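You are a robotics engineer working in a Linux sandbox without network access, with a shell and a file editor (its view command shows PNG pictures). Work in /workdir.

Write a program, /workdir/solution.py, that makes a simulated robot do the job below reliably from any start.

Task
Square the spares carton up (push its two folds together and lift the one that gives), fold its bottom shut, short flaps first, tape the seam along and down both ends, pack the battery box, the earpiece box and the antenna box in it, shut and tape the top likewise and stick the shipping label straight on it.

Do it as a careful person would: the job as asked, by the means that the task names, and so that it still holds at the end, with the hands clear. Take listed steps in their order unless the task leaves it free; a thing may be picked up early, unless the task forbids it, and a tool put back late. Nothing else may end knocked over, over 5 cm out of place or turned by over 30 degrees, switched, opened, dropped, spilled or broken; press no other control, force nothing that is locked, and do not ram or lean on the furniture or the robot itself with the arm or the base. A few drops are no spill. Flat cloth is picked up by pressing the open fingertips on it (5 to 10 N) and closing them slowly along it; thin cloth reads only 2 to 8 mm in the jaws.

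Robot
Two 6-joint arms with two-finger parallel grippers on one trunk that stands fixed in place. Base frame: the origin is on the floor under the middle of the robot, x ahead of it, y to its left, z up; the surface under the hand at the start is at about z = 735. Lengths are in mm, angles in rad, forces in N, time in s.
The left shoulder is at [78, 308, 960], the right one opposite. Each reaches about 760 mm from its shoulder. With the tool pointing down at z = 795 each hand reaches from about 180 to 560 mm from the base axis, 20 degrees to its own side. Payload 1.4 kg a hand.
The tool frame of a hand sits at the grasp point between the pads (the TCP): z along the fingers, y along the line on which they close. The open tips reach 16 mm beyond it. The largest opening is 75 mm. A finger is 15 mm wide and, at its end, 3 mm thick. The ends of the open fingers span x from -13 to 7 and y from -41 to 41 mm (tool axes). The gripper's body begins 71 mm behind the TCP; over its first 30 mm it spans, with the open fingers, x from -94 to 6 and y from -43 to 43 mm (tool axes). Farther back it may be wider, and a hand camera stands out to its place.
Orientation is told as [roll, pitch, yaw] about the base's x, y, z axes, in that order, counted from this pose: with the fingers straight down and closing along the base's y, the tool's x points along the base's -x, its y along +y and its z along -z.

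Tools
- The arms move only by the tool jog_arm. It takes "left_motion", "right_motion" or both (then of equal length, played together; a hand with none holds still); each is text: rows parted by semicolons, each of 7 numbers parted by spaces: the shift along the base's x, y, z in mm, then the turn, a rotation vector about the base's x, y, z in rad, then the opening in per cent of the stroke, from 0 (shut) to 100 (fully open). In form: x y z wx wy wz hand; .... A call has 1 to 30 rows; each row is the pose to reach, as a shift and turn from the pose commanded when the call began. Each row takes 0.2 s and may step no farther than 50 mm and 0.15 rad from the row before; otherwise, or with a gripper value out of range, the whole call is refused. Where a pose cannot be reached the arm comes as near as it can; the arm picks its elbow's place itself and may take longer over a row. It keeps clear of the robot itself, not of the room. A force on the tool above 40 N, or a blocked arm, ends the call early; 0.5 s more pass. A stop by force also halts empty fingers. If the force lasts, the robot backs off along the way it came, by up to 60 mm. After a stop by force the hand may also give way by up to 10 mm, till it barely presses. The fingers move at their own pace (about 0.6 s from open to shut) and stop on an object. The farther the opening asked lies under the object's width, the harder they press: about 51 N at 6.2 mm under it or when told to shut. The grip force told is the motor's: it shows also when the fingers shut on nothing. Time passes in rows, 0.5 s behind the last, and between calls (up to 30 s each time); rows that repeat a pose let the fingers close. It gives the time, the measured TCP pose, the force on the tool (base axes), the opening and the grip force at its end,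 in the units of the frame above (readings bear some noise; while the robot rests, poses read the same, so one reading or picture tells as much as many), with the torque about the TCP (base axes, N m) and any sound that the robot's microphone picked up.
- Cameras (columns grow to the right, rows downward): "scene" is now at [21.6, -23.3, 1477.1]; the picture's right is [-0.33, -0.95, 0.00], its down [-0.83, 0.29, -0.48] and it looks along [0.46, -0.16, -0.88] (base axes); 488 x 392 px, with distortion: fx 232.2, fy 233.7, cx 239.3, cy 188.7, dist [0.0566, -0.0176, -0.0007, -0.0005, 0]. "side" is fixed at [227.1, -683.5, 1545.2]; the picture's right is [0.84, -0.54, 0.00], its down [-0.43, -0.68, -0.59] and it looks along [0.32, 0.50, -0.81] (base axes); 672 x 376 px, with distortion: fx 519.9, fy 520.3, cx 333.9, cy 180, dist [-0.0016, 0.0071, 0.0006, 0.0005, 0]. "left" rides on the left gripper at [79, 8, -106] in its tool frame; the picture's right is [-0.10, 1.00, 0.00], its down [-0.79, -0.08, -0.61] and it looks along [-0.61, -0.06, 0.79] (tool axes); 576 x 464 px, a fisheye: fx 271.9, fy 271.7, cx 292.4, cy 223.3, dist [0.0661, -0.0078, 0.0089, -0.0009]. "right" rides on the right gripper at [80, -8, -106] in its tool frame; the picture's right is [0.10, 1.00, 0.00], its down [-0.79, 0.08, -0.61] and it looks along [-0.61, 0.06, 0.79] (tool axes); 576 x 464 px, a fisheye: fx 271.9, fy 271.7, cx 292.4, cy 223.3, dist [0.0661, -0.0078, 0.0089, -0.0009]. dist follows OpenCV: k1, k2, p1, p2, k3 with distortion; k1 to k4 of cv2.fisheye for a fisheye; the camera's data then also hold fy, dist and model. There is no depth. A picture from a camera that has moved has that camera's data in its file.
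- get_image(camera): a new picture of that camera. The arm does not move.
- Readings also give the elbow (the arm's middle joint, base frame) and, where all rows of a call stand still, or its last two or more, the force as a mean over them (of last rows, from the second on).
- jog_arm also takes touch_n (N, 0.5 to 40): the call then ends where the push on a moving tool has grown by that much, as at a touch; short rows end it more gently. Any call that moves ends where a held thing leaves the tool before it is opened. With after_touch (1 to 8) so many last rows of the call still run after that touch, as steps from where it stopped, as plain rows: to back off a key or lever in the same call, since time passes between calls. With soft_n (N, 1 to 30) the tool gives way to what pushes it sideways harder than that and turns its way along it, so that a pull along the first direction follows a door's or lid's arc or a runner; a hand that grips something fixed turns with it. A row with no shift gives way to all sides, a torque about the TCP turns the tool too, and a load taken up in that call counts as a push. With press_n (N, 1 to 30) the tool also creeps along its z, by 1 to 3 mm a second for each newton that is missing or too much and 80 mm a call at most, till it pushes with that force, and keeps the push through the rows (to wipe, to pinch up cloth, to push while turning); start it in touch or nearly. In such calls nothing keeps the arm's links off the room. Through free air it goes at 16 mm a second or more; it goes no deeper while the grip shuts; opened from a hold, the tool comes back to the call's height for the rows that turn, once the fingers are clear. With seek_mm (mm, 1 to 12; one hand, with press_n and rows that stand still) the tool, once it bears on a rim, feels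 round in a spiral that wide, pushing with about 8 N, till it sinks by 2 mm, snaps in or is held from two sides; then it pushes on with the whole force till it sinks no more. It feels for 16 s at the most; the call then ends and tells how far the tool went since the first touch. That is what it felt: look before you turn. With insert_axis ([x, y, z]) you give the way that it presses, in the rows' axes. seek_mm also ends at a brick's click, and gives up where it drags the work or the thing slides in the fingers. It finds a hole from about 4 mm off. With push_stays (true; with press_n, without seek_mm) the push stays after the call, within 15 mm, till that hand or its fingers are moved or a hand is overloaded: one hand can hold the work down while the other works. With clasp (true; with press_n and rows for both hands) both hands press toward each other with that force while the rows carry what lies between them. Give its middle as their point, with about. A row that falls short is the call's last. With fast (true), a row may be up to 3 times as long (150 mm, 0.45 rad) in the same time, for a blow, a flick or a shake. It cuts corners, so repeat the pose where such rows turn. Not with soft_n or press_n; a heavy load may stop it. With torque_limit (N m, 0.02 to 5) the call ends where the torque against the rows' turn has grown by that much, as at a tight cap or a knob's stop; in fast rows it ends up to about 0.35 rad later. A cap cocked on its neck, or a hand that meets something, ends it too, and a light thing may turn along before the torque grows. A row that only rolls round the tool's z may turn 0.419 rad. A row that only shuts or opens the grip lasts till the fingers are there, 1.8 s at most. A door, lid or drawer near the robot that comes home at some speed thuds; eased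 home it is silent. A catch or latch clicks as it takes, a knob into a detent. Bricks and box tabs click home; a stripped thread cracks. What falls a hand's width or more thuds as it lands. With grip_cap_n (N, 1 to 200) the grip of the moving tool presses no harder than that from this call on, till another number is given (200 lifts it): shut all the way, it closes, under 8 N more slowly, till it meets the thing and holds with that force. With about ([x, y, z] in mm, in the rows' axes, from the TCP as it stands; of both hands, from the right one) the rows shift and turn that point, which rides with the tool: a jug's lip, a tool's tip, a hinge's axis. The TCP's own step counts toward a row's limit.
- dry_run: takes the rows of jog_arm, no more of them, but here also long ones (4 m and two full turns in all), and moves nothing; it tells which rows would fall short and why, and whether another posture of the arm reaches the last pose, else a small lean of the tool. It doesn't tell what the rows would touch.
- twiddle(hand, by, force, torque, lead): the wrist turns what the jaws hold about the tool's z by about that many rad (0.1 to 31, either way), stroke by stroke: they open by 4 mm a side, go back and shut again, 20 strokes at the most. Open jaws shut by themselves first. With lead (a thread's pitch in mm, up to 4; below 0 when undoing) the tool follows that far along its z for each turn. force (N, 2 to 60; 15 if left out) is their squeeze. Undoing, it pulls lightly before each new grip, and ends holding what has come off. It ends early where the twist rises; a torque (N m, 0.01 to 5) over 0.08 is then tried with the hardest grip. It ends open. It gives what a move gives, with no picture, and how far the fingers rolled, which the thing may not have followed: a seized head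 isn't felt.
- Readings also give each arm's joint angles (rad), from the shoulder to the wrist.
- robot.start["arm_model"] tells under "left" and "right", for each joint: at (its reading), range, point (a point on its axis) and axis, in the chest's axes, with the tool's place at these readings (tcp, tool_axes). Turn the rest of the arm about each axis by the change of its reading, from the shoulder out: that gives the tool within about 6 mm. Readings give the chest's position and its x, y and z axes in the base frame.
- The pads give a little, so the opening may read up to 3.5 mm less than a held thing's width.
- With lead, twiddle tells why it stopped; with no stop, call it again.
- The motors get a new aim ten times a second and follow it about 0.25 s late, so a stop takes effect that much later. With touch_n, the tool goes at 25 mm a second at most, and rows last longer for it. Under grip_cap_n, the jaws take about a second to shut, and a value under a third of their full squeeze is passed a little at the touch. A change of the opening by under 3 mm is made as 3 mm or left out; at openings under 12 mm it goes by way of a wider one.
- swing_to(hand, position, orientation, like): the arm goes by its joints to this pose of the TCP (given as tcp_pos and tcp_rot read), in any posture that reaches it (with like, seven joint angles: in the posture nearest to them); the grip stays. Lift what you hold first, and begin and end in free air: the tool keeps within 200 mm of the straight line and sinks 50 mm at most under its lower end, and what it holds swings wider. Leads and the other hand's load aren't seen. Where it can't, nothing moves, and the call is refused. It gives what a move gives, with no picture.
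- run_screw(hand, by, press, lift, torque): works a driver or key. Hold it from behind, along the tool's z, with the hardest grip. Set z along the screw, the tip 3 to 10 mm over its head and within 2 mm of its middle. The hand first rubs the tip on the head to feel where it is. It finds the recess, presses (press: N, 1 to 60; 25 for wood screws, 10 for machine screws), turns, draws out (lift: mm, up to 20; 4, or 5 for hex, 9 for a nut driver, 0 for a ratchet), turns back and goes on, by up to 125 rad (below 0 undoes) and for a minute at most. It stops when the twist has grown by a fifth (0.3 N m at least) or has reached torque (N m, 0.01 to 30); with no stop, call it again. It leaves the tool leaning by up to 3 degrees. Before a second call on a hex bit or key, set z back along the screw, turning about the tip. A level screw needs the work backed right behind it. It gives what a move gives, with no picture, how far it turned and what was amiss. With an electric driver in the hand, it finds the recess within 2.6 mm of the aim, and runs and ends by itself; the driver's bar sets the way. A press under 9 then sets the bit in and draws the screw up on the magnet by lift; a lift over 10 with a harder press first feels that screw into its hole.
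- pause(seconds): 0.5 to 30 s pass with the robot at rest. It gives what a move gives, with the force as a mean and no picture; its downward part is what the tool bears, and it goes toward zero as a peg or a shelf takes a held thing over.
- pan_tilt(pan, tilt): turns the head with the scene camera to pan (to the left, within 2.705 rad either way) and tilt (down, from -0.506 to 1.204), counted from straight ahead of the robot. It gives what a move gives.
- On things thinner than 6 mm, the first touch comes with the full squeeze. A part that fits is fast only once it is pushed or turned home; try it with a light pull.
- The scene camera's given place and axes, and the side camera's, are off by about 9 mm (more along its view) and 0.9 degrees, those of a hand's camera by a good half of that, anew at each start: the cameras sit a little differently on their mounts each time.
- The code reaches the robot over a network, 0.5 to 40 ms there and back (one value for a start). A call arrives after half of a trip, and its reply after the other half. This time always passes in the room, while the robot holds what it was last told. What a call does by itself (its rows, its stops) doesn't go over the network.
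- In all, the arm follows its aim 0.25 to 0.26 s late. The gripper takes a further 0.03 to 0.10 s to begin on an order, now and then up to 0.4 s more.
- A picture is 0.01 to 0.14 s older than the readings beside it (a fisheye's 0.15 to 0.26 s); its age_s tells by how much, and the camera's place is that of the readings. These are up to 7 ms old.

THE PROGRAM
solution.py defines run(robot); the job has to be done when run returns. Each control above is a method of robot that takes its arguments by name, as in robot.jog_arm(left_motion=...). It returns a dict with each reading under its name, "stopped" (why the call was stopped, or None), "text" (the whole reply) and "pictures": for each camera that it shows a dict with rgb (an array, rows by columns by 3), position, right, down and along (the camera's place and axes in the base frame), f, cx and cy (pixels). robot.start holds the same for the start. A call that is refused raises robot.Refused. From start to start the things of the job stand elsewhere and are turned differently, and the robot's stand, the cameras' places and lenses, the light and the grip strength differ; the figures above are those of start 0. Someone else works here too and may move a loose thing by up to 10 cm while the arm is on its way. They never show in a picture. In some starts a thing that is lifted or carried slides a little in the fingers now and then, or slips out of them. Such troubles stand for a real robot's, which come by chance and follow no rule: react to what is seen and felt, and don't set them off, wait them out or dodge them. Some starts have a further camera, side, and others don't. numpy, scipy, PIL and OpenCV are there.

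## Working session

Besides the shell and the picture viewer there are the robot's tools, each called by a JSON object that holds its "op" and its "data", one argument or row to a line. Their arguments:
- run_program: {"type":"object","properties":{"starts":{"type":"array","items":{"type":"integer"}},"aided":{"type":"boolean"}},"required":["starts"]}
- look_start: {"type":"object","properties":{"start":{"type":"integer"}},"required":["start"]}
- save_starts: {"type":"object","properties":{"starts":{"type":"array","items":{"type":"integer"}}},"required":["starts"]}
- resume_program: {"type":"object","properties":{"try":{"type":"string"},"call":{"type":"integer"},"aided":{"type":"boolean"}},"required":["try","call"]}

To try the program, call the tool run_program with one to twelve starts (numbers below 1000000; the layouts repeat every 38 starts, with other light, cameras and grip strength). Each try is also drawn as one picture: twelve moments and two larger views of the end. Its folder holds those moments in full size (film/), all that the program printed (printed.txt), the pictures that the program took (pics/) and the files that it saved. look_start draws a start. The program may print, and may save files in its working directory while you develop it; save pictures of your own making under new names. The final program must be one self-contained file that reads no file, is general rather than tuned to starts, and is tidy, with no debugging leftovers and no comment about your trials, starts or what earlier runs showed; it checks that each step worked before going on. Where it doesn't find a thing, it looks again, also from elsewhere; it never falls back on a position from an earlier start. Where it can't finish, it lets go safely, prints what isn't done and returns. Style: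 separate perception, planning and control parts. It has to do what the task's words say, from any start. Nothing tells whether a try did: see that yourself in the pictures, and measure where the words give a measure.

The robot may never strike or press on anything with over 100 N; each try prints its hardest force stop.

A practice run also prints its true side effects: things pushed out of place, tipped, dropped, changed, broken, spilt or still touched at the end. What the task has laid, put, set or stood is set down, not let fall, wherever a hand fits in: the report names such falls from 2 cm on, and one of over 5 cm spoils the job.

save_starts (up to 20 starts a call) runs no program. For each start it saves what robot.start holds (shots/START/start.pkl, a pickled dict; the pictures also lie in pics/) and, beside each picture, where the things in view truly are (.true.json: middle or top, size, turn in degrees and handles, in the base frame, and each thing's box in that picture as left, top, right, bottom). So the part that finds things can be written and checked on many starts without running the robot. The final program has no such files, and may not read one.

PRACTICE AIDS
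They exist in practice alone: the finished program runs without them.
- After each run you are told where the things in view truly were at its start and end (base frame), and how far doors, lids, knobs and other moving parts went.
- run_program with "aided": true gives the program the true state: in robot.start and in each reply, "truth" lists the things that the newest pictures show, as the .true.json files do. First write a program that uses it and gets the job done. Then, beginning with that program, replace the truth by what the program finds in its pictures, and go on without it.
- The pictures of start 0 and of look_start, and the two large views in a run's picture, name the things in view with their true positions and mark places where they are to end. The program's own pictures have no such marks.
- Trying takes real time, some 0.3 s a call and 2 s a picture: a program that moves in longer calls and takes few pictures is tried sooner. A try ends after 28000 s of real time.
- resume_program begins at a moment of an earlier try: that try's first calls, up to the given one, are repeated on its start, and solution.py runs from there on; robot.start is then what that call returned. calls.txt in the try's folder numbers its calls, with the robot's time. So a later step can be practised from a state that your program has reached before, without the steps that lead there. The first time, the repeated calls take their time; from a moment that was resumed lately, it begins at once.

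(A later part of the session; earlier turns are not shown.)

```bash
cd /workdir; sed -n 331,642p src/planning.py
```

```text
    tips = carton.world(tips)[:, None] + vec(70, 35, 0)[:, None] * EZ
    p, R = tips - TIP * R[:, None, :, 2], np.repeat(R[:, None], 3, 1)
    middles, radii = arm_balls('left', solve('left', p[:, -1], R[:, -1])[0], tool_balls(grip))
    radii = radii + np.r_[[45] * 9, [25] * 2, [8] * (len(radii) - 11)]
    other = taping_way(carton, [], stations).balls(tool_balls(30, gun_balls(TAPING_GRASP)))
    limit = np.minimum((other.gap(middles) - radii).min(-1) / 30, room_ease('left', p, R, HAND_BALLS, [carton.body()])) + 0.5
    return best_way('left', p, R, tool_balls(grip), obstacles, limit, liking)


def seam_holding_way(carton, obstacles):
    """Open fingers hold one long flap each, while the tape is started."""
    along, tilt = grid((-78, -70), (55, 60, 65))
    return holding_way(carton, np.c_[along, 0 * along, 0 * along + 10], carton.R @ attitude(tilt, 0), 100, TAPING[:5],
                       obstacles, -np.abs(tilt - 60) / 20)


def side_holding_way(carton, obstacles):
    """Shut fingers bear on the back of the top, so that the carton stands the roller's push on its left end."""
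    along, tilt, toward = grid((-45, -30, -10, 10, 40), (60, 70, 78), range(-120, -30, 10))
    return holding_way(carton, np.c_[along, 0 * along + 66, 0 * along + 10], attitude(tilt, toward), 0, TAPING[6:],
                       obstacles, -np.abs(along + 30) / 200)


# ----------------------------------------------------------------------------------------------------------------------
# Turning the carton over

TALL_HALF = vec(HALF_LONG, HALF_WIDE, 92.5)             # with one end's flaps folded and the other's straight
CLASP = vec(0, -66, 72.5)                               # from its middle to the line that the fingertips clasp
ROLLING = (  # the roll, the share of the way, the shift along b, the height over the table, the downward push
    (0, 0, 0, 0, 0), (12, 0, 0, 0, 0), (25, 0, 0, 0, 0), (40, 0.2, 0, 3, 0), (56, 0.6, 0, 14, 0), (56, 1, -40, 10, 0),
    (57, 1, -35, 0, 0), (66, 1, -5, 0, 0), (78, 1, 5, 0, 0.5), (90, 1, 0, 0, 1.5), (90, 1, 0, 0, 4), (100, 1, 27, 0, 4),
    (110, 1, 54, 0, 4), (120, 1, 80, 0, 3), (135, 1, 112, 0, 1), (150, 1, 132, 0, 0), (165, 1, 142, 0, 0),
    (180, 1, 144, 0, 0.5))
HAND_CORNERS = np.c_[np.r_[grid((-94, -44, 6), (-43, 43), (-71, -101)).T, vec((99, 0, -106), (79, -25, -100), (79, 25, -100))],
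                     np.zeros(15)]


def rolling_blocks(carton, goal):
    """The carton at each row of ROLLING."""
    start, end = carton.at(0, CLASP[1]) * vec(1, 1, 0), goal.at(0, -78) * vec(1, 1, 0)
    blocks = []
    for roll, share, shift, up, _ in ROLLING:
        axes = carton.toward(goal, share).R @ rx(-roll)
        height = TABLE + up + np.abs(axes[2]) @ TALL_HALF
        clasped = start + (end - start) * share + shift * goal.b
        blocks.append(Block((clasped - axes @ CLASP) * vec(1, 1, 0) + height * EZ, axes, TALL_HALF))
    return blocks


def clasping_way(hand, blocks, obstacles):
    """Shut fingers press on an end wall with their flank, which grips, while the carton rolls between them."""
    inward = TOWARD_MIDDLE[hand] * EX
    pitch, reach, roll = grid(range(-90, 91, 6), (0.48, 0.53, 0.58, 0.63), (-20, -10, 0, 10, 20, 160, 170, 180, 190, 200))
    held = rx(pitch) @ attitude(np.degrees(np.arcsin(reach)), heading(inward), roll + 90)
    held = held[(np.abs(inward @ held)[:, 1] > 0.77) | (held[:, 2, 2] < -0.75)]
    R = np.stack([frame(EZ, block.R[:, 0]) @ held for block in blocks])
    p = np.array([block.middle + block.R @ (CLASP - 126 * inward) for block in blocks])[:, None] - 13 * R[..., 2]
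    limit = [2 * room_ease(hand, p[i, :, None], R[i, :, None], HAND_CORNERS, [block]) for i, block in enumerate(blocks)]
    return gliding_way(hand, p, R, lowered(obstacles, 12), np.array(limit))


# ----------------------------------------------------------------------------------------------------------------------
# Packing

GRASP_TILT, ENTRY_TILT, GRIP_HEIGHT = 33.0, 48.0, 11.0
GRIP_OFFSET = {'battery box': 30.0, 'earpiece box': 20.0, 'antenna box': 40.0}  # from a box's middle to the fingertips
LANES = {'battery box': -34.0, 'earpiece box': 34.0, 'antenna box': 0.0}        # across the carton


def box_grasps(box, shifts):
    """For each shift of the box, two ways round: the poses over it and on it, as (2 n, 2, 3) and (2 n, 2, 3, 3)."""
    yaws = box.yaw + np.tile((0, 180), len(shifts))
    tips = box.at(0, 0, GRIP_HEIGHT) + np.repeat(shifts, 2, 0) + GRIP_OFFSET[box.name] * rz(yaws)[:, :, 0]
    R = np.repeat(attitude(GRASP_TILT, yaws)[:, None], 2, 1)
    return tips[:, None] + vec(70, 0)[:, None] * EZ - TIP * R[..., 2], R


def grasping_way(box, obstacles):
    return best_way('left', *box_grasps(box, ZERO[None]), tool_balls(100), lowered(obstacles, 14))


def packing_aim(carton, along, across, z, grip=None, push=None):
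    """The left fingertips in or over the open carton; the hand is steep inside it and tilts to reach high over it."""
    R = carton.R @ attitude(np.interp(z, (800, 965), (GRASP_TILT, ENTRY_TILT)), 0)
    return tip_aim(carton.at(along, across, z - carton.rim), R, grip, push)


def packing_way(carton, obstacles):
    stations = ((55, 0, 965), (55, 0, 880), (55, 0, 800), (35, -34, 755), (35, 34, 755))
    return way_through('left', [packing_aim(carton, *s) for s in stations], tool_balls(60), lowered(obstacles, 14))


# ----------------------------------------------------------------------------------------------------------------------
# Labelling

LABEL_LANE, LABEL_GRIP = 43.0, -40.0                    # across the carton's top; the fingertips along the label
PEELING = (  # the fingertips along the label and above it, and the change of the hand's tilt
    (-85, 5, 0), (-60, -4, 0), (LABEL_GRIP, -4, 0), (-55, -1, -1), (-80, 4, -4), (-110, 11, -7), (-140, 26, -10),
    (-140, 96, -10))
LAYING = (  # the fingertips along the carton and above its rim, and the hand's tilt
    (-30, 110, 72), (-30, 65, 72), (-33, 50, 72), (-37, 35, 70), (-40, 22, 66), (LABEL_GRIP, 12, 62),
    (LABEL_GRIP, 16, 62), (-62, 21, 62), (-120, 36, 62))


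def labelling_ways(feeder, carton, obstacles):
    """The ways through PEELING and LAYING for one hold on the label, with the jaws closing up and down."""
    ways = []
    for tilt, askew, roll in product((70, 75, 80), (0, -12, 12, -24, 24, -36, 36), (90, -90)):
        along, up, change = np.transpose(PEELING)
        tips = feeder.world(np.c_[along, 0 * along, FEEDER_TOP - TABLE + up])[None]
        R = feeder.R @ attitude(tilt + change, askew, roll)
        peeling = tip_way('left', tips, R, tool_balls(30), obstacles + [carton.body()])
        along, up, tilts = np.transpose(LAYING)
        tips = carton.world(np.c_[along, 0 * along + LABEL_LANE, up])[None]
        laying = tip_way('left', tips, carton.R @ attitude(tilts, askew, roll), SHUT_HAND, obstacles + feeder.blocks())
        liking = min(peeling.score, laying.score, 0.5) - abs(askew) / 200 - (tilt - 70) / 100 + 0.01 * (roll > 0)
        ways.append((liking, peeling, laying))
    return max(ways, key=lambda way: way[0])[1:]


# ======================================================================================================================
# Planning: where on the table each step is done
# ======================================================================================================================

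ENOUGH = 0.45


def choose(candidates, scores):
    """The first candidate whose scores are all good enough, or else the one whose worst score is best."""
    best, best_score = None, -np.inf
    for candidate in candidates:
        score = ENOUGH
        for part in scores(candidate):
            score = min(score, part)
            if score <= best_score:
                break
        else:
            best, best_score = candidate, score
            if score >= ENOUGH:
                break
    return best, best_score


def around(thing, xs, ys, yaws, weight=5.0):
    """The thing with these shifts and turns, the least changed first."""
    changes = sorted(product(xs, ys, yaws), key=lambda change: norm(vec(*change) * vec(1, 1, weight)))
    return [replace(thing, x=thing.x + x, y=thing.y + y, yaw=thing.yaw + yaw) for x, y, yaw in changes]


def outline(faces, count=10):
    share = np.linspace(0, 1, count, endpoint=False)[:, None, None, None]
    return (faces * (1 - share) + np.roll(faces, -1, 1) * share).reshape(-1, 3)


def room(things, blocks):
    """The least gap between these things and the blocks."""
    points = np.concatenate([outline(thing.faces()) for thing in things])
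    return min((block.gap(points).min() for block in blocks), default=999.0)


def swept(*stops):
    return [a.toward(b, share) for a, b in zip(stops, stops[1:]) for share in (0.25, 0.5, 0.75, 1)]


class Layout:
    """The spots for the steps, chosen for the arms' reach and for the things that must stay where they are."""

    def __init__(self, table, fixed, gun, flat):
        self.table, self.fixed, self.home, self.start = table, fixed, gun, flat
        self.scores = {}
        self.gun = self.settle(around(Gun(table.x + 170, table.y - 890, 42), range(-60, 181, 20), range(-20, 181, 20), (-6, 0, 8, 16)), self.gun_scores)
        self.fixed = fixed + self.gun.blocks()
        aside = np.clip(table.y - 300, -75, 0)              # where the boxes have little room, the work moves right
        near = around(Tube(450, min(-110, table.y - 440), -90), range(-60, 121, 20), range(-100, 101, 20), (-10, 0, 10))
        self.flat = self.settle([flat] * (abs(flat.yaw + 90) < 12) + near, self.flat_scores)
        shifts = range(-40, 121, 20), range(-120, 61, 15)
        self.standing = self.settle(around(Carton(450, -120 + 0.7 * aside, -57), *shifts, (-10, -5, 0, 5)), self.standing_scores)
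        self.packing = self.settle(around(Carton(430, -115, -60, RIM_UPRIGHT), *shifts, (-12, -6, 0, 6, 12)),
                                   self.packing_scores)
        self.taping = {rim: self.settle(around(Carton(490, -145 + 0.5 * aside, -41, rim), range(-80, 41, 20), range(-100, 61, 20),
                                               range(-20, 11, 5)), self.taping_scores)
                       for rim in (RIM_BOTTOM_UP, RIM_UPRIGHT)}
        self.rolling = self.settle(around(Carton(460, -120 + 0.7 * aside, -56).shut(), *shifts, (-10, -5, 0, 5)), self.rolling_scores)

    def settle(self, candidates, scores):
        spot, self.scores[scores.__name__ + str(len(self.scores))] = choose(candidates, scores)
        return spot

    @property
    def obstacles(self):
        return self.fixed + self.table.blocks()

    def gun_scores(self, gun):
        yield (self.table.inside(gun.at(*Gun.BALANCE)) - 70) / 60
        yield room([self.home.toward(gun, share) for share in (0.5, 1)], self.fixed) / 40
        yield room([gun], self.start.blocks()) / 40
        yield gun_way(gun, self.obstacles).score + 0.1
        yield gun_moving_way(gun, gun, self.obstacles).score + 0.1
        yield gun_moving_way(self.home, gun, self.obstacles).score + 0.35

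    def flat_scores(self, tube):
        yield (self.table.inside(np.array([tube.at(-150), tube.at(320)])).min() - 50) / 60
        yield room([tube, replace(tube, angle=135)], self.fixed) / 40
        yield from (way.score for way in squaring_ways(tube, self.obstacles))
        standing = Carton(max(450, self.table.x + 90), min(-120, tube.y + 30), -57)
        yield tipping_way(tube, standing, self.obstacles).score + 0.2

    def carton_scores(self, carton):
        yield (self.table.inside(carton.origin) - 55) / 70
        yield room([carton], self.fixed) / 50

    def short_flap_scores(self, carton):
        yield short_folding_way(replace(carton, right=85), 'left', self.obstacles).score + 0.15
        yield short_folding_way(carton, 'right', self.obstacles).score + 0.15

    def standing_scores(self, carton):
        yield from self.carton_scores(carton)
        yield from self.short_flap_scores(carton)
        yield tipping_way(self.flat, carton, self.obstacles).score + 0.2
        yield towing_way(carton, carton, self.obstacles).score

    def taping_scores(self, carton):
        yield from self.carton_scores(carton)
        yield room([carton], self.home.blocks()) / 50
        yield taping_way(carton, self.obstacles).score + 0.1
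        yield seam_holding_way(carton, self.obstacles).score + 0.1
        yield side_holding_way(carton, self.obstacles).score + 0.1
        yield towing_way(carton, carton, self.obstacles).score + 0.1
        yield from (long_folding_way(carton, side, self.obstacles).score + 0.15 for side in LONG_FLAPS)

    def packing_scores(self, carton):
        yield from self.carton_scores(carton)
        yield (self.table.inside(carton.at(HALF_LONG, -165)) + 10) / 60
        yield packing_way(carton, self.obstacles).score + 0.1
        yield from self.short_flap_scores(carton)
        blocks = rolling_blocks(Carton(0, 0, 0).put(carton), carton)[5::3]
        yield room(blocks, self.fixed) / 50
        yield from (clasping_way(hand, blocks, self.obstacles).score + 0.2 for hand in HANDS)

    def rolling_scores(self, carton):
        yield from self.carton_scores(carton)
        blocks = rolling_blocks(carton, self.packing)[:6]
        yield room(blocks, self.fixed) / 50
        yield from (clasping_way(hand, blocks[::2], self.obstacles).score + 0.2 for hand in HANDS)
        ways = shut_dragging_ways(self.taping[RIM_BOTTOM_UP], carton, self.obstacles)
        yield from (way.score + 0.2 for way in ways.values())

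    def next_stop(self, flat):
        """Where to drag the flat carton next: to its spot, or half way if it would turn far or brush something."""
        def scores(stop):
            yield (self.table.inside(stop.at(Tube.WALL / 2)) - 60) / 60
            yield (room(swept(flat, stop, self.flat), self.fixed) + 10) / 40

        if abs(wrapped(flat.yaw - self.flat.yaw)) < 45 and room(swept(flat, self.flat), self.fixed) > 0:
            return self.flat
        return choose(around(flat.toward(self.flat, 0.5), range(-120, 41, 20), range(-60, 91, 30), [0]), scores)[0]

    def keep_out(self):
        """The room that the carton and the left fingers take up low over the table, all through the job."""
        spots = [self.standing, self.taping[RIM_BOTTOM_UP], self.rolling, self.packing, self.taping[RIM_UPRIGHT]]
        cartons = [carton.body() for carton in [self.standing] + swept(*spots)]
        tubes = [tube.blocks()[0] for tube in swept(self.start, self.next_stop(self.start), self.flat)]
        leaning = [self.flat.block((-50, 0, 20), (100, Tube.HALF_DEEP, 20))]
        fingers = [squaring_ways(self.flat, self.obstacles)[0].balls(SHUT_HAND, -14),
                   self.packing.block((-135, 45, -80), (20, 40, 20))]
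        return cartons + tubes + leaning + fingers + rolling_blocks(self.rolling, self.packing)[::2]


def box_gaps(box, shifts, obstacles):
    """The least gap between the box and the obstacles, for each shift of the box."""
    rim = outline(box.faces()[5:], 5)
    points = np.r_[rim, rim - box.size[2] * EZ] + shifts[..., None, :]
    return np.min([obstacle.gap(points).min(-1) for obstacle in obstacles], 0)


def parking_places(box, keep_out, obstacles, table):
    """The best shifts of a box, with their costs: out of the way, on the table, within reach and not far."""
    shifts = grid(range(-360, 301, 15), range(-120, 301, 15), [0]).T
    shifts = shifts[(table.inside(box.origin + shifts) > 30) | ~shifts.any(-1)]
    grasp = ease('left', *box_grasps(box, shifts), tool_balls(100), lowered(obstacles, 14)).reshape(-1, 2).max(-1)
    passing = box_gaps(box, shifts[:, None] * np.linspace(0.15, 1, 6)[:, None], obstacles).min(-1)
    moved = shifts.any(-1)
    lacks = (np.maximum(14 + 14 * moved - box_gaps(box, shifts, keep_out), 0) + np.maximum(8 - passing, 0) * moved
             + 100 * np.maximum(0.25 + 0.2 * moved - grasp, 0))
    costs = norm(shifts) + 100 * moved + 20 * lacks
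    best = np.argsort(costs)[:90]
    return shifts[best], costs[best]


def parking_moves(boxes, keep_out, obstacles, table):
    """The boxes that have to be dragged aside, each with its goal, in an order that keeps them off one another."""
    shifts, costs = zip(*(parking_places(box, keep_out, obstacles, table) for box in boxes))
    shares = np.linspace(0.15, 1, 6)[:, None]

    def spread(values, *axes):
        return np.expand_dims(values.T if axes[0] > axes[-1] else values, tuple(set(range(len(boxes))) - set(axes)))

    def hindrance(i, j):
        """For box i moving before box j."""
        first = box_gaps(boxes[i], shifts[i][:, None] * shares, boxes[j].blocks()).min(-1)
        second = box_gaps(boxes[j], shifts[j][:, None] * shares - shifts[i][:, None, None], boxes[i].blocks())
        wanted = 24 + 10 * (shifts[i].any(-1)[:, None] | shifts[j].any(-1))
        lacks = np.maximum(8 - first, 0)[:, None] + np.maximum(8 - second.min(-1), 0) + np.maximum(wanted - second[..., -1], 0)
        return spread(20 * lacks, i, j)

    numbers = range(len(boxes))
    hindrances = {pair: hindrance(*pair) for pair in permutations(numbers, 2)}
    alone = sum(spread(costs[i], i) for i in numbers)
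    totals = {order: alone + sum(hindrances[pair] for pair in combinations(order, 2)) for order in permutations(numbers)}
    order = min(totals, key=lambda order: totals[order].min())
    picks = np.unravel_index(totals[order].argmin(), alone.shape)
    return [(boxes[i], boxes[i].shifted(shifts[i][picks[i]])) for i in order if shifts[i][picks[i]].any()]
```

```bash
cd /workdir; cat src/control.py src/eyes.py
```

```text
from planning import *

# ======================================================================================================================
# Control
# ======================================================================================================================

STIFFNESS = 1000 * vec(80, 80, 80, 10, 10, 10)          # of the joints, in N mm for one rad
RESTS = {'left': (vec(330, 380, 1000), vec(200, 560, 1000)), 'right': (vec(300, -540, 1000), vec(130, -640, 1000))}


class Load:
    """In tool axes: the point that a hand pushes with, and the balance point, weight and balls of what it holds."""

    def __init__(self, point=ZERO, balance=ZERO, weight=0.0, balls=None):
        self.point, self.balance, self.weight, self.balls = point, balance, weight, balls

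    def wrench(self, R, push):
        lift = self.weight * EZ
        return np.r_[push + lift, np.cross(R @ self.point, push) + np.cross(R @ self.balance, lift)]


class Arms:
    """Moves the arms. Their joints are springs, so a hand exerts a force by being sent beyond where it is to be."""

    def __init__(self, robot):
        self.robot, self.state = robot, robot.start
        self.things, self.sounds, self.unsure = {}, '', set(HANDS)
        self.sent, self.aims, self.loads = {}, {}, dict.fromkeys(HANDS, Load())
        for hand in HANDS:
            self.accept(hand, min(100.0, self.width(hand) / STROKE))

    def accept(self, hand, grip):
        """Takes the place where a hand is for the place where it was sent."""
        self.sent[hand], self.aims[hand] = self.pose(hand), Aim(*self.pose(hand), grip, ZERO)

    def pose(self, hand):
        turn = Rotation.from_euler('xyz', self.state[hand + '_tcp_rot']).as_matrix()
        return vec(*self.state[hand + '_tcp_pos']), turn @ DOWN

    def point(self, hand, in_tool=TIP * EZ):
        p, R = self.pose(hand)
        return p + R @ in_tool

    def joints(self, hand):
        return solve(hand, *self.pose(hand))[0]

    def width(self, hand):
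        return self.state[hand + '_width']

    def force(self, hand):
        """What the hand exerts, by how far its joints are bent."""
        joints, R, load = self.joints(hand), self.pose(hand)[1], self.loads[hand]
        levers = jacobian(hand, joints).T
        torques = STIFFNESS * (solve(hand, *self.sent[hand])[0] - joints) - levers @ load.wrench(R, ZERO)
        levers = levers[:, :3] + np.cross(levers[:, 3:], R @ load.point)
        trust = vec(1, 1, 1, 6, 6, 6)
        return np.linalg.lstsq(levers * trust[:, None], torques * trust, rcond=None)[0]

    def tool(self, hand, grip=None):
        return tool_balls(self.width(hand) / STROKE if grip is None else grip, self.loads[hand].balls)

    def balls(self, hands, extra):
        covers = [arm_balls(hand, self.joints(hand), self.tool(hand)) for hand in hands]
        middles, radii = (np.concatenate(part) for part in zip(*covers))
        return Balls(middles, radii + extra * np.where(radii > 30, 1.5, 1))

    def obstacles(self, *without):
        return [block for name, thing in self.things.items() if name not in without for block in thing.blocks()]

    def command(self, hand, aim):
        joints, margin = solve(hand, aim.p, aim.R)
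        if margin < -0.02:
            raise Failed(f'the {hand} hand cannot reach {aim.p.round()}')
        joints = joints + jacobian(hand, joints).T @ self.loads[hand].wrench(aim.R, aim.push) / STIFFNESS
        return tool_pose(hand, np.clip(joints, LOWEST + vec(0, 0, 0.25, 0, 0, 0) + 0.01, HIGHEST - 0.01))

    def call(self, control, **arguments):
        try:
            self.state = getattr(self.robot, control)(**arguments)
        except self.robot.Refused as refusal:
            raise Failed(f'{control} was refused: {refusal}') from refusal
        self.sounds += f" {self.state.get('heard', '')}"

    def pause(self, seconds):
        self.call('pause', seconds=seconds)

    def play(self, aims, **options):
        """Plays lists of aims of equal length, one list for a hand."""
        rows, last = [], self.sent
        for now in zip(*aims.values()):
            goals = {hand: self.command(hand, aim) for hand, aim in zip(aims, now)}
            parts = 1 + int(max(max(norm(p - last[hand][0]) / 48, norm(rotvec(R @ last[hand][1].T)) / 0.145)
                                for hand, (p, R) in goals.items()))
            rows += [{hand: (between(last[hand], goals[hand], part / parts), aim) for hand, aim in zip(aims, now)}
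                     for part in range(1, parts + 1)]
            last = goals
        while rows:
            rows = rows[self.send(rows[:30], options):]

    def send(self, rows, options):
        """Plays rows and tells how many are done with. A hold that is lost on the way is for the caller to check."""
        def text(hand, pose, aim):
            p, R = self.sent[hand]
            return ' '.join(f'{number:.4f}' for number in (*pose[0] - p, *rotvec(pose[1] @ R.T), aim.grip))

        motions = {hand + '_motion': '; '.join(text(hand, *row[hand]) for row in rows) for hand in rows[0]}
        self.call('jog_arm', **motions, **options)
        trouble = self.state['stopped'] or next((key for key in self.state if 'out of reach' in key), None)
        if not trouble:
            for hand, (pose, aim) in rows[-1].items():
                self.sent[hand], self.aims[hand] = pose, aim
            return len(rows)
        number = re.search(r'row (\d+)', trouble)
        done = int(number[1]) if number else 1
        for hand, (_, aim) in rows[done - 1].items():
            self.accept(hand, aim.grip)
            self.unsure.add(hand)
        if 'left the tool' not in trouble:
            raise Failed(f'a move ended early: {trouble}')
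        return max(done - 1, 1)

    def go(self, step=25.0, turn=0.1, rise=4.0, cap=None, **hands):
        """Straight moves through aims, for one hand or both in step. step, turn, rise: mm, rad and N for a row."""
        ways = {hand: [way] if isinstance(way, Aim) else list(way) for hand, way in hands.items()}
        rows = {hand: [self.aims[hand]] for hand in ways}
        for i in range(max(map(len, ways.values()))):
            legs = {hand: (rows[hand][-1], way[min(i, len(way) - 1)].after(rows[hand][-1])) for hand, way in ways.items()}
            count = 1 + int(0.999 * max(max(norm(b.p - a.p) / step, norm(rotvec(b.R @ a.R.T)) / turn,
                                            norm(b.push - a.push) / rise) for a, b in legs.values()))
            for hand, (a, b) in legs.items():
                rows[hand] += [Aim(*between((a.p, a.R), (b.p, b.R), share), b.grip, a.push + (b.push - a.push) * share)
                               for share in np.arange(1, count + 1) / count]
        self.play({hand: aims[1:] for hand, aims in rows.items()}, **({'grip_cap_n': cap} if cap else {}))

    def jaws(self, hand, *grips, cap=None):
        self.go(cap=cap, **{hand: [Aim(grip=grip) for grip in grips]})

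    def travel(self, hand, goal, step=45.0, turn=0.14):
        """Takes a hand through free air to an aim, round what stands in the way."""
        last = self.aims[hand]
        goal = replace(goal.after(last), push=ZERO)
        self.command(hand, goal)
        way = route(hand, solve(hand, last.p, last.R)[0], solve(hand, goal.p, goal.R)[0],
                    self.tool(hand, max(last.grip, goal.grip)), self.obstacles() + [self.balls([OTHER[hand]], 15)])
        if way is None:
            raise Failed(f'the {hand} arm has no free way to {goal.p.round()}')
        fine = np.vstack([np.linspace(a, b, 60) for a, b in zip(way, way[1:])])
        p, R = tool_pose(hand, fine)
        lengths = np.maximum(norm(np.diff(p, axis=0)) / step, norm(np.diff(R.reshape(-1, 9), axis=0)) / 1.414 / turn)
        passed = np.r_[0, np.cumsum(lengths)]
        marks = np.linspace(0, passed[-1], int(passed[-1]) + 2)[1:]
        joints = np.column_stack([np.interp(marks, passed, angles) for angles in fine.T])
        self.play({hand: [Aim(*tool_pose(hand, row), goal.grip, ZERO) for row in joints]})

    def rest(self, hands=HANDS, wide=False):
        """Takes the hands out of the head camera's view, the one with more room first."""
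        def room_of(hand):
            return clearance(hand, self.joints(hand), self.tool(hand), self.obstacles())

        for hand in sorted(hands, key=room_of, reverse=True):
            goal = Aim(RESTS[hand][wide], attitude(20, 0))
            if norm(self.aims[hand].p - goal.p) > 1:
                self.travel(hand, goal)
            if hand in self.unsure:
                self.call('swing_to', hand=hand, position=goal.p.tolist(), like=list(self.state[hand + '_joint angles']),
                          orientation=Rotation.from_matrix(goal.R @ DOWN).as_euler('xyz').tolist())
                self.sent[hand], self.aims[hand] = (goal.p, goal.R), goal.after(self.aims[hand])
                self.unsure.remove(hand)

    def let_go(self, hand):
        """Ends a hand's push, opens it unless it is shut, and draws it back and up as far as it can reach."""
        self.loads[hand] = Load()
        if min(norm(self.aims[hand].p - rest) for rest in RESTS[hand]) < 10:
            return
        grip = np.clip(self.width(hand) / STROKE + 15, 60, 100) if self.width(hand) > 1 else 0
        self.go(**{hand: [Aim(push=ZERO), *[Aim(grip=grip)] * 3]})
        for choices in (((45, 10), (30, 0)), ((15, 60), (15, 30))):
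            aim = self.aims[hand]
            goals = [aim.p - back * aim.R[:, 2] + up * EZ for back, up in choices]
            goals = [p for p in goals if ease(hand, p[None, None], aim.R[None, None], self.tool(hand), [])[0] > 0]
            if goals:
                self.go(step=15, **{hand: Aim(goals[0])})
from perception import *
from control import *

# ======================================================================================================================
# Looking
# ======================================================================================================================

GAZES = ((-0.08, 1.15), (-0.4, 1.05), (0.25, 1.1))      # the head's pan and tilt, in rad


class Eyes:
    """Takes pictures and looks for things in them, from other poses if need be."""

    def __init__(self, robot, arms):
        self.robot, self.arms, self.gaze, self.mount = robot, arms, None, None

    def picture(self, gaze=GAZES[0]):
        if gaze != self.gaze:
            self.arms.call('pan_tilt', pan=gaze[0], tilt=gaze[1])
            self.gaze = gaze
        return Picture(self.robot.get_image(camera='scene')['pictures']['scene'], self.arms.balls(HANDS, 13), self.mount)

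    def hand_picture(self, hand):
        p, R = self.arms.pose(hand)
        fingers = self.arms.tool(hand)[len(HAND_BALLS):]
        return Picture(self.robot.get_image(camera=hand)['pictures'][hand], Balls(p + fingers[:, :3] @ R.T, fingers[:, 3]))

    def search(self, finder, hands=HANDS):
        """What the finder makes of a picture, with these hands out of the way; None if no view shows it."""
        for wide in (False, True)[:1 + bool(hands)]:
            self.arms.rest(hands, wide)
            for gaze in GAZES:
                found = finder(self.picture(gaze))
                if found is not None:
                    return found
        return None

    def find(self, name, finder, hands=HANDS):
        """Searches for a thing, and notes it for the arms to keep clear of."""
        thing = self.search(finder, hands)
        if thing is None:
            raise Failed(f'the {name} was not found')
        self.arms.things[name] = thing
        return thing

    def calibrate(self):
        self.arms.rest()
        mounts = [mount for mount in (find_mount(self.picture(gaze)) for gaze in GAZES[::-1]) if mount]
        if mounts:
            shifts, turns = zip(*mounts)
            self.mount = np.mean(shifts, 0), Rotation.from_matrix(turns).mean().as_matrix()

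    def confirm(self, name, colour, hand=None):
        """With a hand about to take it: makes sure that nobody has moved a thing."""
        picture, thing = self.hand_picture(hand) if hand else self.picture(), self.arms.things[name]
        if has_moved(picture, thing, colour):
            raise Failed(f'the {name} is not where it was')
```

```bash
cd /workdir; sed -n 1,290p src/job.py
```

```text
from eyes import *

# ======================================================================================================================
# The steps of the job
# ======================================================================================================================

FINGERTIPS = Load(TIP * EZ)


def workable(way, what):
    if way.score <= 0:
        raise Failed(f'the {way.hand} arm has no room to {what}')
    return way


class Job:
    """Each step looks first, and returns True if it finds its work done; else it does the next part of that work."""

    def __init__(self, robot):
        self.arms = Arms(robot)
        self.eyes = Eyes(robot, self.arms)
        self.things = self.arms.things
        self.layout = self.grasp = self.gun_spot = None
        self.unfolded, self.packed = set(), []

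    def plan(self):
        """What is to be done, the step that does it, and how many turns it may take."""
        return [('look the table over', self.survey, 2),
                ('move the tape gun aside', lambda: self.move_gun(self.layout.gun), 5),
                ('square the carton up', self.square_up, 18),
                ('stand the carton on end', self.stand_up, 5),
                ('fold the bottom shut', lambda: self.fold_shut(self.layout.standing), 18),
                ('tape the bottom', self.tape, 5),
                ('turn the carton over', self.turn_over, 9),
                ('pack the boxes', self.pack, 14),
                ('fold the top shut', lambda: self.fold_shut(self.layout.packing), 18),
                ('tape the top', self.tape, 5),
                ('stick the label on', self.label, 5),
                ('put the tape gun back', lambda: self.move_gun(self.layout.home), 5)]

    def repeat(self, step, turns):
        for _ in range(turns):
            try:
                if step():
                    return True
            except Failed as trouble:
                print(f'Trouble: {trouble}.')
                self.let_go()
        return False

    def let_go(self):
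        """Sets the gun down if it is held, and frees both hands."""
        for part in (self.put_gun_back, lambda: self.arms.let_go('left'), lambda: self.arms.let_go('right')):
            try:
                part()
            except Failed as trouble:
                print(f'Trouble: {trouble}.')

    @property
    def carton(self):
        return self.things['carton']

    @property
    def table(self):
        return self.things['table']

    def around(self, hand, *without):
        """What a hand that works alone has to keep clear of."""
        return self.arms.obstacles(*without) + [self.arms.balls([OTHER[hand]], 15)]

    # Looking ----------------------------------------------------------------------------------------------------------

    def survey(self):
        self.eyes.calibrate()
        table = self.eyes.find('table', find_table)
        leaflet = self.eyes.search(lambda picture: find_leaflet(picture, table))
        if leaflet:
            self.things['leaflet'] = leaflet
        self.see_feeder()
        fixed = self.arms.obstacles('table', 'gun', 'carton')
        self.layout = Layout(table, fixed, self.see_gun(), self.see_flat())
        self.see_boxes()
        return True

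    def see_feeder(self):
        guess = Feeder(self.table.x + 350, self.table.y - 170, 0)
        return self.eyes.find('feeder', lambda picture: find_feeder(picture, guess, 200, self.table))

    def see_gun(self):
        guess = Gun(self.table.x + 210, self.table.y - 820, 0)
        return self.eyes.find('gun', lambda picture: find_gun(picture, guess, 200, range(-48, 97, 8), self.table))

    def see_flat(self):
        guess = Tube(self.table.x + 190, self.table.y - 430, -90)
        return self.eyes.find('carton', lambda picture: find_flat(picture, guess, 200, range(-180, 0, 6), self.table))

    def see_box(self, name):
        guess = Box(self.table.x + 190, self.table.y - 190, 0, name)
        return self.eyes.find(name, lambda picture: find_box(picture, guess, 300, self.table))

    def see_boxes(self):
        return [self.see_box(name) for name in BOX_SIZES if name not in self.packed]

    def see_carton(self, *guesses, reach=120, turn=20, hands=HANDS):
        """The carton in the likeliest of these states, each given with its doubts."""
        return self.eyes.find('carton', lambda picture: find_likeliest(picture, guesses, reach, turn, self.table), hands)

    def see_lying(self):
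        tube = self.carton
        return self.see_carton(*[(replace(tube, angle=angle), {'angle': np.maximum(angle + vec(-10, 0, 10), 2)})
                                 for angle in ((2, 30, 60, 90) if tube.angle > 10 else (2,))])

    def see_standing(self):
        doubts = {side: range(-15, 106, 10) for side in self.unfolded}
        self.unfolded = set()
        return self.see_carton((self.carton, doubts))

    # Moving things on the table ---------------------------------------------------------------------------------------

    def drag(self, ways, name, colour, force):
        """The hands bear on a thing with their fingertips and take it along."""
        def aims(stations, push):
            return {hand: [way.aim(i, 0, -push * EZ) for i in stations] for hand, way in ways.items()}

        for hand, way in ways.items():
            self.arms.loads[hand] = FINGERTIPS
            self.arms.travel(hand, workable(way, f'drag the {name}').aim(0, 0))
        self.eyes.confirm(name, colour, 'left' if len(ways) == 1 else None)
        last = len(ways['left'].p) - 1
        self.arms.go(step=12, **aims([1], 0))
        self.arms.go(rise=2.5, **aims([1, 1], force))
        self.arms.go(step=10, turn=0.05, **aims(range(2, last), force))
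        self.arms.go(step=15, **aims([last - 1, last], 0))
        self.arms.loads.update(dict.fromkeys(ways, Load()))

    def park_box(self, keep_out):
        """Drags one box out of the way or into reach; False if none needs it."""
        boxes = self.see_boxes()
        moves = parking_moves(boxes, keep_out, self.arms.obstacles('table', *BOX_SIZES), self.table)
        if moves:
            box, goal = moves[0]
            self.drag({'left': box_dragging_way(box, goal, self.around('left', box.name))}, box.name, box.name, 4)
        return bool(moves)

    def pinch(self, way):
        """The left hand comes down over an upright flap and shuts on it."""
        self.arms.travel('left', way.aim(0, 60))
        self.arms.go(step=15, left=way.aim(1))
        self.arms.jaws('left', 30, 10, 0, 0, 0)
        self.check_pinch()

    def check_pinch(self):
        if not 1 < self.arms.width('left') < 7:
            raise Failed('the flap is not between the fingers')

    def unpinch(self):
        self.arms.go(left=[Aim(grip=grip, push=ZERO) for grip in (15, 30, 45, 60)])
        aim = self.arms.aims['left']
        self.arms.go(step=15, left=Aim(aim.p - 45 * aim.R[:, 2] + 15 * EZ))

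    def tow(self, spot):
        way = workable(towing_way(self.carton, spot, self.around('left', 'carton')), 'tow the carton')
        self.pinch(way)
        self.things['carton'] = self.carton.put(spot)
        self.arms.go(step=10, turn=0.04, left=[way.aim(i, push=0.8 * EZ) for i in (2, 3)])
        self.unpinch()

    # The tape gun -----------------------------------------------------------------------------------------------------

    def take_gun(self, way):
        gun = self.things['gun']
        self.arms.travel('right', workable(way, 'take the tape gun').aim(0, 60))
        self.eyes.confirm('gun', 'gun', 'right')
        self.arms.go(step=15, right=way.aim(1))
        self.arms.go(cap=200, right=[Aim(grip=grip) for grip in (40, 30, 0, 0, 0)])
        if not 17 < self.arms.width('right') < 27:
            raise Failed("the tape gun's handle is not between the fingers")
        self.grasp, self.gun_spot = gun.R.T @ way.R[1], self.things.pop('gun')
        self.arms.loads['right'] = Load((Gun.ROLLER - Gun.GRIP) @ self.grasp, (Gun.BALANCE - Gun.GRIP) @ self.grasp,
                                        Gun.WEIGHT, gun_balls(self.grasp))
        self.arms.go(step=10, right=Aim(way.p[1] + 25 * EZ))

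    def put_gun(self, spot):
        p, R = spot.world(Gun.GRIP), spot.R @ self.grasp
        self.arms.go(turn=0.08, right=Aim(p + 25 * EZ, R))
        self.arms.go(step=8, right=Aim(p))
        self.arms.loads['right'], self.things['gun'], self.grasp = Load(), spot, None
        self.arms.go(right=[Aim(), Aim(), Aim(grip=30), Aim(grip=45), Aim(grip=60), Aim(), Aim(p + 70 * EZ)])

    def put_gun_back(self):
        if self.grasp is not None and self.arms.width('right') < 10:
            self.grasp = None
        if self.grasp is not None:
            spot = self.gun_spot
            self.arms.go(right=[Aim(push=ZERO), Aim(self.arms.aims['right'].p + 20 * EZ)])
            self.arms.travel('right', Aim(spot.world(Gun.GRIP) + 70 * EZ, spot.R @ self.grasp))
            self.put_gun(spot)

    def move_gun(self, spot):
        gun = self.see_gun()
        if gun.near(spot, 22, 9):
            return True
        self.take_gun(gun_moving_way(gun, spot, self.around('right', 'gun')))
        self.put_gun(spot)

    # Squaring the carton up -------------------------------------------------------------------------------------------

    def square_up(self):
        tube = self.see_lying()
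        if tube.angle > 84:
            return True
        if tube.angle < 10:
            if self.park_box(self.layout.keep_out()):
                return False
            if not tube.near(self.layout.flat, 18, 6):
                stop = self.layout.next_stop(tube)
                self.drag(flat_dragging_ways(tube, stop, self.arms.obstacles('carton')), 'carton', 'brown', 5)
                self.things['carton'] = tube.put(stop)
                return False
        for way in squaring_ways(tube, self.arms.obstacles('carton')):
            workable(way, 'square the carton up')
        self.raise_wall(tube)
        self.overfold(tube)

    def raise_wall(self, tube):
        """Pushes the two folds together and lifts the one that gives."""
        arms, rows = self.arms, [row for row in RAISING if row[0] > min(tube.angle, 85) - 4]
        angle, force, lag, lean = rows[0]
        down = -2 * EZ
        arms.travel('left', backing_aim(tube, 25, 60))
        arms.travel('right', raising_aim(tube, angle, 25, lag - 60, lean))
        self.eyes.confirm('carton', 'brown')
        self.things['carton'] = replace(tube, angle=92)
        for out, push, step in ((18, 0, 20), (2, 2, 10), (2, min(8, force), 10)):
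            arms.go(step=step, rise=2, left=backing_aim(tube, out, 2, push=push * tube.a + down),
                    right=raising_aim(tube, angle, out, lag + 3, lean, -push * tube.a + down * (angle < 10)))
        for angle, force, lag, lean in rows:
            arms.go(step=4 if angle < 12 else 10, rise=2.5, left=Aim(push=force * tube.a - 3 * EZ),
                    right=raising_aim(tube, angle, 2 + 0.4 * lag, lag, lean, -force * tube.a))
            if (arms.point('right') - arms.point('left')) @ tube.a < 2 * Tube.HALF_FLOOR + Tube.WALL * cos(angle) - 45:
                raise Failed('a fingertip slipped off its fold')

    def overfold(self, tube):
        """Holds the wall far beyond square for a while, so that it springs back to square."""
        arms = self.arms
        arms.go(turn=0.07, left=backing_aim(tube, 3, 3, 1.5, 2 * tube.a - 3 * EZ))
        arms.go(step=10, right=[overfolding_aim(tube, angle, 2) for angle in (100, 110, 118)] + [overfolding_aim(tube, 120, 1, 3)])
        arms.pause(20)
        p = arms.aims['left'].p
        arms.go(step=15, left=[Aim(push=ZERO), Aim(p - 40 * tube.a + 30 * EZ), Aim(p - 120 * tube.a + 200 * EZ)])
        arms.go(step=10, right=overfolding_aim(tube, 133, 1, 3))
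        arms.pause(25)
        arms.go(step=10, right=[overfolding_aim(tube, angle) for angle in range(130, 60, -10)])
        arms.go(right=Aim(arms.aims['right'].p + 30 * tube.a + 50 * EZ))

    def stand_up(self):
        """Pinches the upper bottom flap, and stands the carton on its top flaps."""
        arms, spot = self.arms, self.layout.standing
        if isinstance(self.carton, Carton):
            self.see_carton((spot, {}), (self.layout.flat.toward(spot, 0.5), {'angle': (80, 90, 100)}), turn=30)
        if isinstance(self.carton, Carton):
            return True
        way = workable(tipping_way(self.carton, spot, self.around('left', 'carton')), 'stand the carton up')
        arms.travel('left', way.aim(0, 70))
        arms.go(step=15, left=[way.aim(1)] + [Aim(grip=25)] * 3)
        self.things['carton'] = spot
        arms.go(left=[Aim(*between((way.p[1], way.R[1]), (way.p[2], way.R[2]), share), grip)
                      for share, grip in ((0.25, 18), (0.5, 12), (0.75, 6), (1, 0), (1, 0), (1, 0))])
        self.check_pinch()
        arms.go(step=12, turn=0.05, left=[way.aim(i, push=row[4] * EZ) for i, row in enumerate(TIPPING[1:], 3)])
        arms.go(step=15, left=[Aim(grip=grip, push=ZERO) for grip in (8, 16, 24, 32, 40)] + [way.aim(-1)])

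    # Folding flaps ----------------------------------------------------------------------------------------------------

    def fold_shut(self, folding_spot):
        carton = self.see_standing()
        taping_spot = self.layout.taping[carton.rim]
        standing = [side for side in SHORT_FLAPS if getattr(carton, side) < 76]
        if standing:
            way = short_folding_way(carton, standing[0], self.around('right', 'carton'))
            if way.score < 0.2 and not carton.near(folding_spot, 15, 4):
                self.tow(folding_spot)
            else:
                self.fold_short_flap(standing[0], workable(way, 'fold a short flap'))
        elif carton.back < 30 and not carton.near(taping_spot, 20, 5):
            self.tow(taping_spot)
        elif min(carton.back, carton.front) < 30:
            self.fold_long_flap('back' if carton.back < 30 else 'front')
        else:
            return True
```

```bash
cd /workdir; sed -n 291,541p src/job.py
```

```text
    def fold_short_flap(self, side, way):
        """Bears the flap down far beyond flat, so that it springs back to flat."""
        arms, first = self.arms, 1 if getattr(self.carton, side) < 55 else 7
        hover = way.aim(0, 0) if first == 1 else Aim(way.p[first] + 30 * EZ, way.R[first], 0)
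        arms.travel('right', hover)
        self.unfolded.add(side)
        arms.go(step=8, turn=0.06, right=[way.aim(i, 0, -np.interp(angle, (0, 25, 60, 90), (7, 6, 4.5, 3)) * EZ)
                                          for i, angle in enumerate(SHORT_FOLD) if i >= first])
        arms.pause(8)
        arms.go(right=[way.aim(i, push=ZERO) for i in range(len(SHORT_FOLD) - 2, 6, -1)] + [hover])
        self.things['carton'] = replace(self.carton, **{side: 85})

    def fold_long_flap(self, side):
        arms, outward = self.arms, self.carton.crease(side)[1][:, 0]
        way = workable(long_folding_way(self.carton, side, self.around('left', 'carton')), 'fold a long flap')
        down = np.interp(LONG_FOLD, (0, 25, 60, 90), (10, 11, 8, 6)) + 8 * ramp(LONG_FOLD, 45, 60) * (side == 'front')
        inward = np.interp(LONG_FOLD, (0, 10, 20, 45), (0, 3, 3, 0))
        arms.travel('left', way.aim(0, 0))
        self.unfolded.update(LONG_FLAPS if side == 'front' else [side])
        arms.go(step=10, turn=0.07, left=[way.aim(i, 0, -down[i] * EZ - inward[i] * outward) for i in range(1, len(down))])
        arms.pause(4)
        arms.go(left=[Aim(push=ZERO), Aim(way.p[-1] + 45 * EZ + 5 * outward),
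                      Aim(way.p[-1] + 95 * EZ + 15 * outward, way.R[-3])])
        self.things['carton'] = replace(self.carton, **{side: 52})

    # Taping -----------------------------------------------------------------------------------------------------------

    def tape(self):
        if self.carton.front > 70 or self.unfolded:
            carton = self.see_carton((self.carton.shut(), {}), (replace(self.carton, front=52, back=52), {}))
            self.unfolded = set()
            if min(carton.front, carton.back) > 80 and min(taped_shares(self.eyes.picture(), carton)) > 0.85:
                return True
        gun = self.see_gun()
        way = gun_way(gun, self.around('right', 'gun'))
        if way.score < 0.1 and not gun.near(self.layout.gun, 22, 9):
            return self.move_gun(self.layout.gun) and False
        self.take_gun(way)
        self.arms.go(right=Aim(self.arms.aims['right'].p + 60 * EZ))
        self.hold_seam()
        Taping(self).run()
        self.put_gun_back()

    def hold_seam(self):
        way = workable(seam_holding_way(self.carton, self.arms.obstacles('carton')), 'hold the long flaps')
        self.arms.travel('left', way.aim(0, 100))
        self.unfolded.update(LONG_FLAPS)
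        self.arms.go(step=12, left=[way.aim(1, push=-3 * EZ), way.aim(2, push=-21 * EZ)])
        if self.arms.point('left')[2] > self.carton.rim + 30:
            raise Failed('the long flaps do not go down')
        self.things['carton'] = self.carton.shut()
        self.see_carton((self.carton, {}), reach=32, turn=8, hands=())

    # Turning the carton over ------------------------------------------------------------------------------------------

    def turn_over(self):
        upright, bottom_up = self.layout.packing, self.layout.rolling
        carton = self.see_carton((bottom_up.put(self.carton), {}), (upright, {}), turn=25)
        if carton.rim == RIM_UPRIGHT:
            return True
        if carton.near(bottom_up, 22, 8):
            self.roll(rolling_blocks(carton, upright))
        else:
            self.drag(shut_dragging_ways(carton, bottom_up, self.arms.obstacles('carton')), 'carton', 'brown', 5)
            self.things['carton'] = bottom_up

    def roll(self, blocks):
        """Clasps the end walls near the upper front edge, and rolls the carton over backward between the fingers."""
        def aims(stations, force):
            return {hand: [way.aim(i, 0, TOWARD_MIDDLE[hand] * force * blocks[i].R[:, 0] - ROLLING[i][4] * EZ)
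                           for i in stations] for hand, way in ways.items()}

        def apart(i, out, up):
            return {hand: Aim(way.p[i] - TOWARD_MIDDLE[hand] * out * blocks[i].R[:, 0] + up * EZ, way.R[i], 0, ZERO)
                    for hand, way in ways.items()}

        arms, obstacles = self.arms, self.arms.obstacles('carton')
        ways = {hand: workable(clasping_way(hand, blocks, obstacles), 'turn the carton over') for hand in HANDS}
        for hand, aim in apart(0, 25, 0).items():
            arms.loads[hand] = Load(13 * EZ)
            arms.travel(hand, aim)
        arms.go(step=8, rise=2.5, **{hand: aims([0], 0)[hand] + aims([0], 10)[hand] for hand in HANDS})
        for last in range(1, len(blocks)):
            if min(abs(arms.force(hand) @ blocks[last - 1].R[:, 0]) for hand in HANDS) < 2.5:
                raise Failed('the carton slipped out of the clasp')
            arms.go(step=12, turn=0.05, **aims([last], 10))
        arms.go(**aims([last], 0))
        arms.go(step=15, **apart(last, 30, 20))
        arms.loads.update(dict.fromkeys(HANDS, Load()))
        self.things['carton'] = self.layout.packing

    # Packing ----------------------------------------------------------------------------------------------------------

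    def pack(self):
        waiting = [name for name in BOX_SIZES if name not in self.packed]
        if not waiting:
            return True
        carton, box = self.see_standing(), self.see_boxes()[0]
        if packing_way(carton, self.arms.obstacles('carton')).score < 0.15 and not carton.near(self.layout.packing, 12, 4):
            return self.tow(self.layout.packing)
        way = grasping_way(box, self.around('left', box.name))
        if way.score < 0.05 and self.park_box([carton.body()]):
            return False
        self.take_box(box, workable(way, f'take the {box.name}'))
        self.put_box(box, carton)

    def take_box(self, box, way):
        arms, (length, width, height) = self.arms, box.size
        arms.travel('left', way.aim(0, min(100, (width + 26) / STROKE)))
        self.eyes.confirm(box.name, box.name, 'left')
        arms.go(step=12, left=way.aim(1))
        arms.jaws('left', *[0] * 8, cap=12)
        if abs(arms.width('left') - width) > 10:
            raise Failed(f'the {box.name} is not between the fingers')
        middles = box.world(grid((15 - length / 2, 0, length / 2 - 15), [0], [height / 2]).T)
        arms.loads['left'] = Load(balls=np.c_[(middles - way.p[1]) @ way.R[1], [width / 2 + 3] * 3])
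        del self.things[box.name]
        arms.go(step=15, left=way.aim(0))

    def put_box(self, box, carton):
        def aims(*stations):
            return [packing_aim(carton, *station) for station in stations]

        arms, lane = self.arms, LANES[box.name]
        along = GRIP_OFFSET[box.name] + 4
        arms.travel('left', *aims((55, 0, 965)))
        arms.go(step=15, left=aims((55, 0, 880), (55, 0, 800), (along, lane, 795)))
        arms.go(step=8, left=aims((along, lane, 760), (along, lane, 753, None, -1.5 * EZ)))
        held = abs(arms.width('left') - box.size[1]) < 10
        arms.loads['left'] = Load()
        arms.go(cap=200, left=[Aim(grip=(box.size[1] + 9) / STROKE)] * 4 + [Aim(push=ZERO)])
        arms.go(step=12, left=aims((along, lane, 800)))
        self.packed += [box.name] * held
        if held and len(self.packed) == 2:
            arms.go(step=8, left=[Aim(grip=0)] * 3 + aims((30, 0, 795), (30, 0, 757)))
            arms.jaws('left', 15, 30, 45, 60, 72, 72, 50, 40)
            arms.go(step=12, left=aims((30, 0, 800)))
        arms.go(step=18, left=aims((55, 0, 805), (55, 0, 965)))
        self.eyes.hand_picture('left')

    # Labelling --------------------------------------------------------------------------------------------------------

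    def label(self):
        carton = self.see_carton((self.carton, {}))
        label = find_label(self.eyes.picture(), carton)
        if label:
            self.press_label(label)
            return True
        feeder = self.see_feeder()
        peeling, laying = labelling_ways(feeder, carton, self.arms.obstacles('feeder', 'carton'))
        arms = self.arms
        arms.travel('left', workable(peeling, 'take the label').aim(0, 30))
        arms.go(step=8, cap=200, left=[peeling.aim(1), peeling.aim(2)] + [Aim(grip=grip) for grip in (15, 8, 0, 0, 0)])
        arms.go(step=8, left=[peeling.aim(i) for i in range(3, len(PEELING))])
        self.eyes.hand_picture('left')
        arms.loads['left'] = Load(balls=vec((0, 0, 50, 45), (0, 0, 85, 45)))
        arms.travel('left', workable(laying, 'lay the label').aim(0), step=30, turn=0.1)
        arms.go(step=5, left=[laying.aim(i) for i in range(1, 6)])
        arms.loads['left'] = Load()
        way = self.dab(carton.at(35, LABEL_LANE, 4))
        arms.go(step=4, left=[laying.aim(6, 14)] * 4 + [laying.aim(7), laying.aim(8)])
        arms.go(step=15, right=[Aim(push=ZERO), way.aim(-1)])

    def dab(self, point):
        """The right fingertips come down on a point and press on it."""
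        way = workable(pressing_way('right', point[None], self.around('right', 'carton')), 'press the label')
        self.arms.travel('right', way.aim(0, 0))
        self.arms.go(step=8, right=[way.aim(1), way.aim(1, push=-8 * EZ), Aim()])
        return way

    def press_label(self, label):
        points = label.world(grid((46, 23, 0, -23, -46), [0], [label.z - TABLE]).T)
        way = workable(pressing_way('right', points, self.around('right', 'carton')), 'press the label')
        self.arms.travel('right', way.aim(0, 0))
        for i in range(1, len(points) + 1):
            above = Aim(way.p[i] + 14 * EZ, way.R[i], 0, ZERO)
            self.arms.go(step=10, right=[above, way.aim(i), way.aim(i, push=-8 * EZ), Aim(), Aim(push=ZERO), above])
        self.arms.go(right=way.aim(-1))


class Taping:
    """One run of the gun: up the right end, along the seam and down the left end, where the blade cuts the tape."""

    def __init__(self, job):
        self.job, self.arms, self.carton, self.grasp, self.across = job, job.arms, job.carton, job.grasp, 0.0

    def aim(self, along, up, lean, inward=0.0, down=0.0):
        return roller_aim(self.carton, self.grasp, along, up, lean, self.across, inward * self.carton.a - down * EZ)

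    def roller(self):
        return self.carton.local(self.arms.point('right', (Gun.ROLLER - Gun.GRIP) @ self.grasp))

    def move(self, *stations, step=8):
        """Goes through stations, and then steers against the roller's drift off the seam."""
        self.arms.sounds = ''
        self.arms.go(step=step, turn=0.05, rise=2.5, right=[self.aim(*station) for station in stations])
        self.across = np.clip(self.across - 0.6 * self.roller()[1], -25, 25)

    def sight(self):
        """Finds where the roller really is, which the joints' readings don't tell well enough."""
        self.arms.travel('right', self.aim(90, 40, 14))
        expected = self.carton.world(self.roller())
        seen = self.job.eyes.search(lambda picture: find_roller(picture, self.carton, expected), hands=())
        if seen is None:
            raise Failed('the roller was not found')
        p, R = self.arms.pose('right')
        turn = Rotation.align_vectors([(seen - p) @ R], [(expected - p) @ R])[0].as_matrix()
        self.grasp = self.grasp @ turn.T

    def run(self):
        arms, carton = self.arms, self.carton
        wall, edge, low = HALF_LONG + ROLLER_RADIUS, HALF_LONG - 8, -50 if carton.rim == RIM_BOTTOM_UP else -44
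        self.sight()
        self.move((wall + 30, 40, 14), (wall + 25, low - 4, 14), step=20)
        self.move((wall + 3, low - 3, 14), (wall, low, 14, -7))
        self.move((wall, -25, 14, -7))
        self.move((wall, -3, 16, -7))
        self.move((wall, -3, 16), (wall + 6, 26, 20), (edge, 24, 24))
        self.move((edge, 17, 26), (edge, 17, 26, 0, 8))
        for along, lean in ((90, 31), (50, 35)):
            self.move((along, 17, lean, -1, 8))
        p = arms.aims['left'].p
        arms.go(left=[Aim(p - 20 * carton.a, push=ZERO), Aim(p + 25 * EZ - 80 * carton.a + 30 * carton.b)])
        way = workable(side_holding_way(carton, arms.obstacles('carton')), 'hold the carton')
        arms.travel('left', Aim(way.p[2] + 60 * EZ + 90 * carton.b - 40 * carton.a, way.R[2], 0))
        for along, lean in ((10, 37), (-35, 38), (-80, 41)):
            self.move((along, 17, lean, -1, 8))
        arms.go(left=[Aim(way.p[2] + 40 * EZ + 30 * carton.b), way.aim(2), way.aim(2, push=-18 * EZ)])
        self.move((-edge, 17, 41, -1, 8))
        self.move((-edge, 19, 41), (-wall - 14, 18, 42), (-wall - 12, -8, 43))
        self.move((-wall, -8, 43), (-wall, -8, 43, 6.5))
        self.move((-wall, -26, 43, 6.5))
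        self.move((-wall, low, 44, 6.5))
        for lean in range(41, 25, -3):
            self.move((-wall, low, lean, 6.5))
            if 'snap' in arms.sounds:
                break
        self.move((-wall, low, lean), (-wall - 35, low + 8, 35), (-wall - 35, 50, 35), step=15)
        arms.go(left=[Aim(push=ZERO), Aim(way.p[2] + 30 * EZ + 40 * carton.b)])
        arms.rest(['left'])


def run(robot):
    job = Job(robot)
    plan = job.plan()
    while plan and job.repeat(*plan[0][1:]):
        plan.pop(0)
    if plan:
        print('Not done:', '; '.join(what for what, _, _ in plan))
    job.repeat(lambda: job.arms.rest() or True, 2)
```

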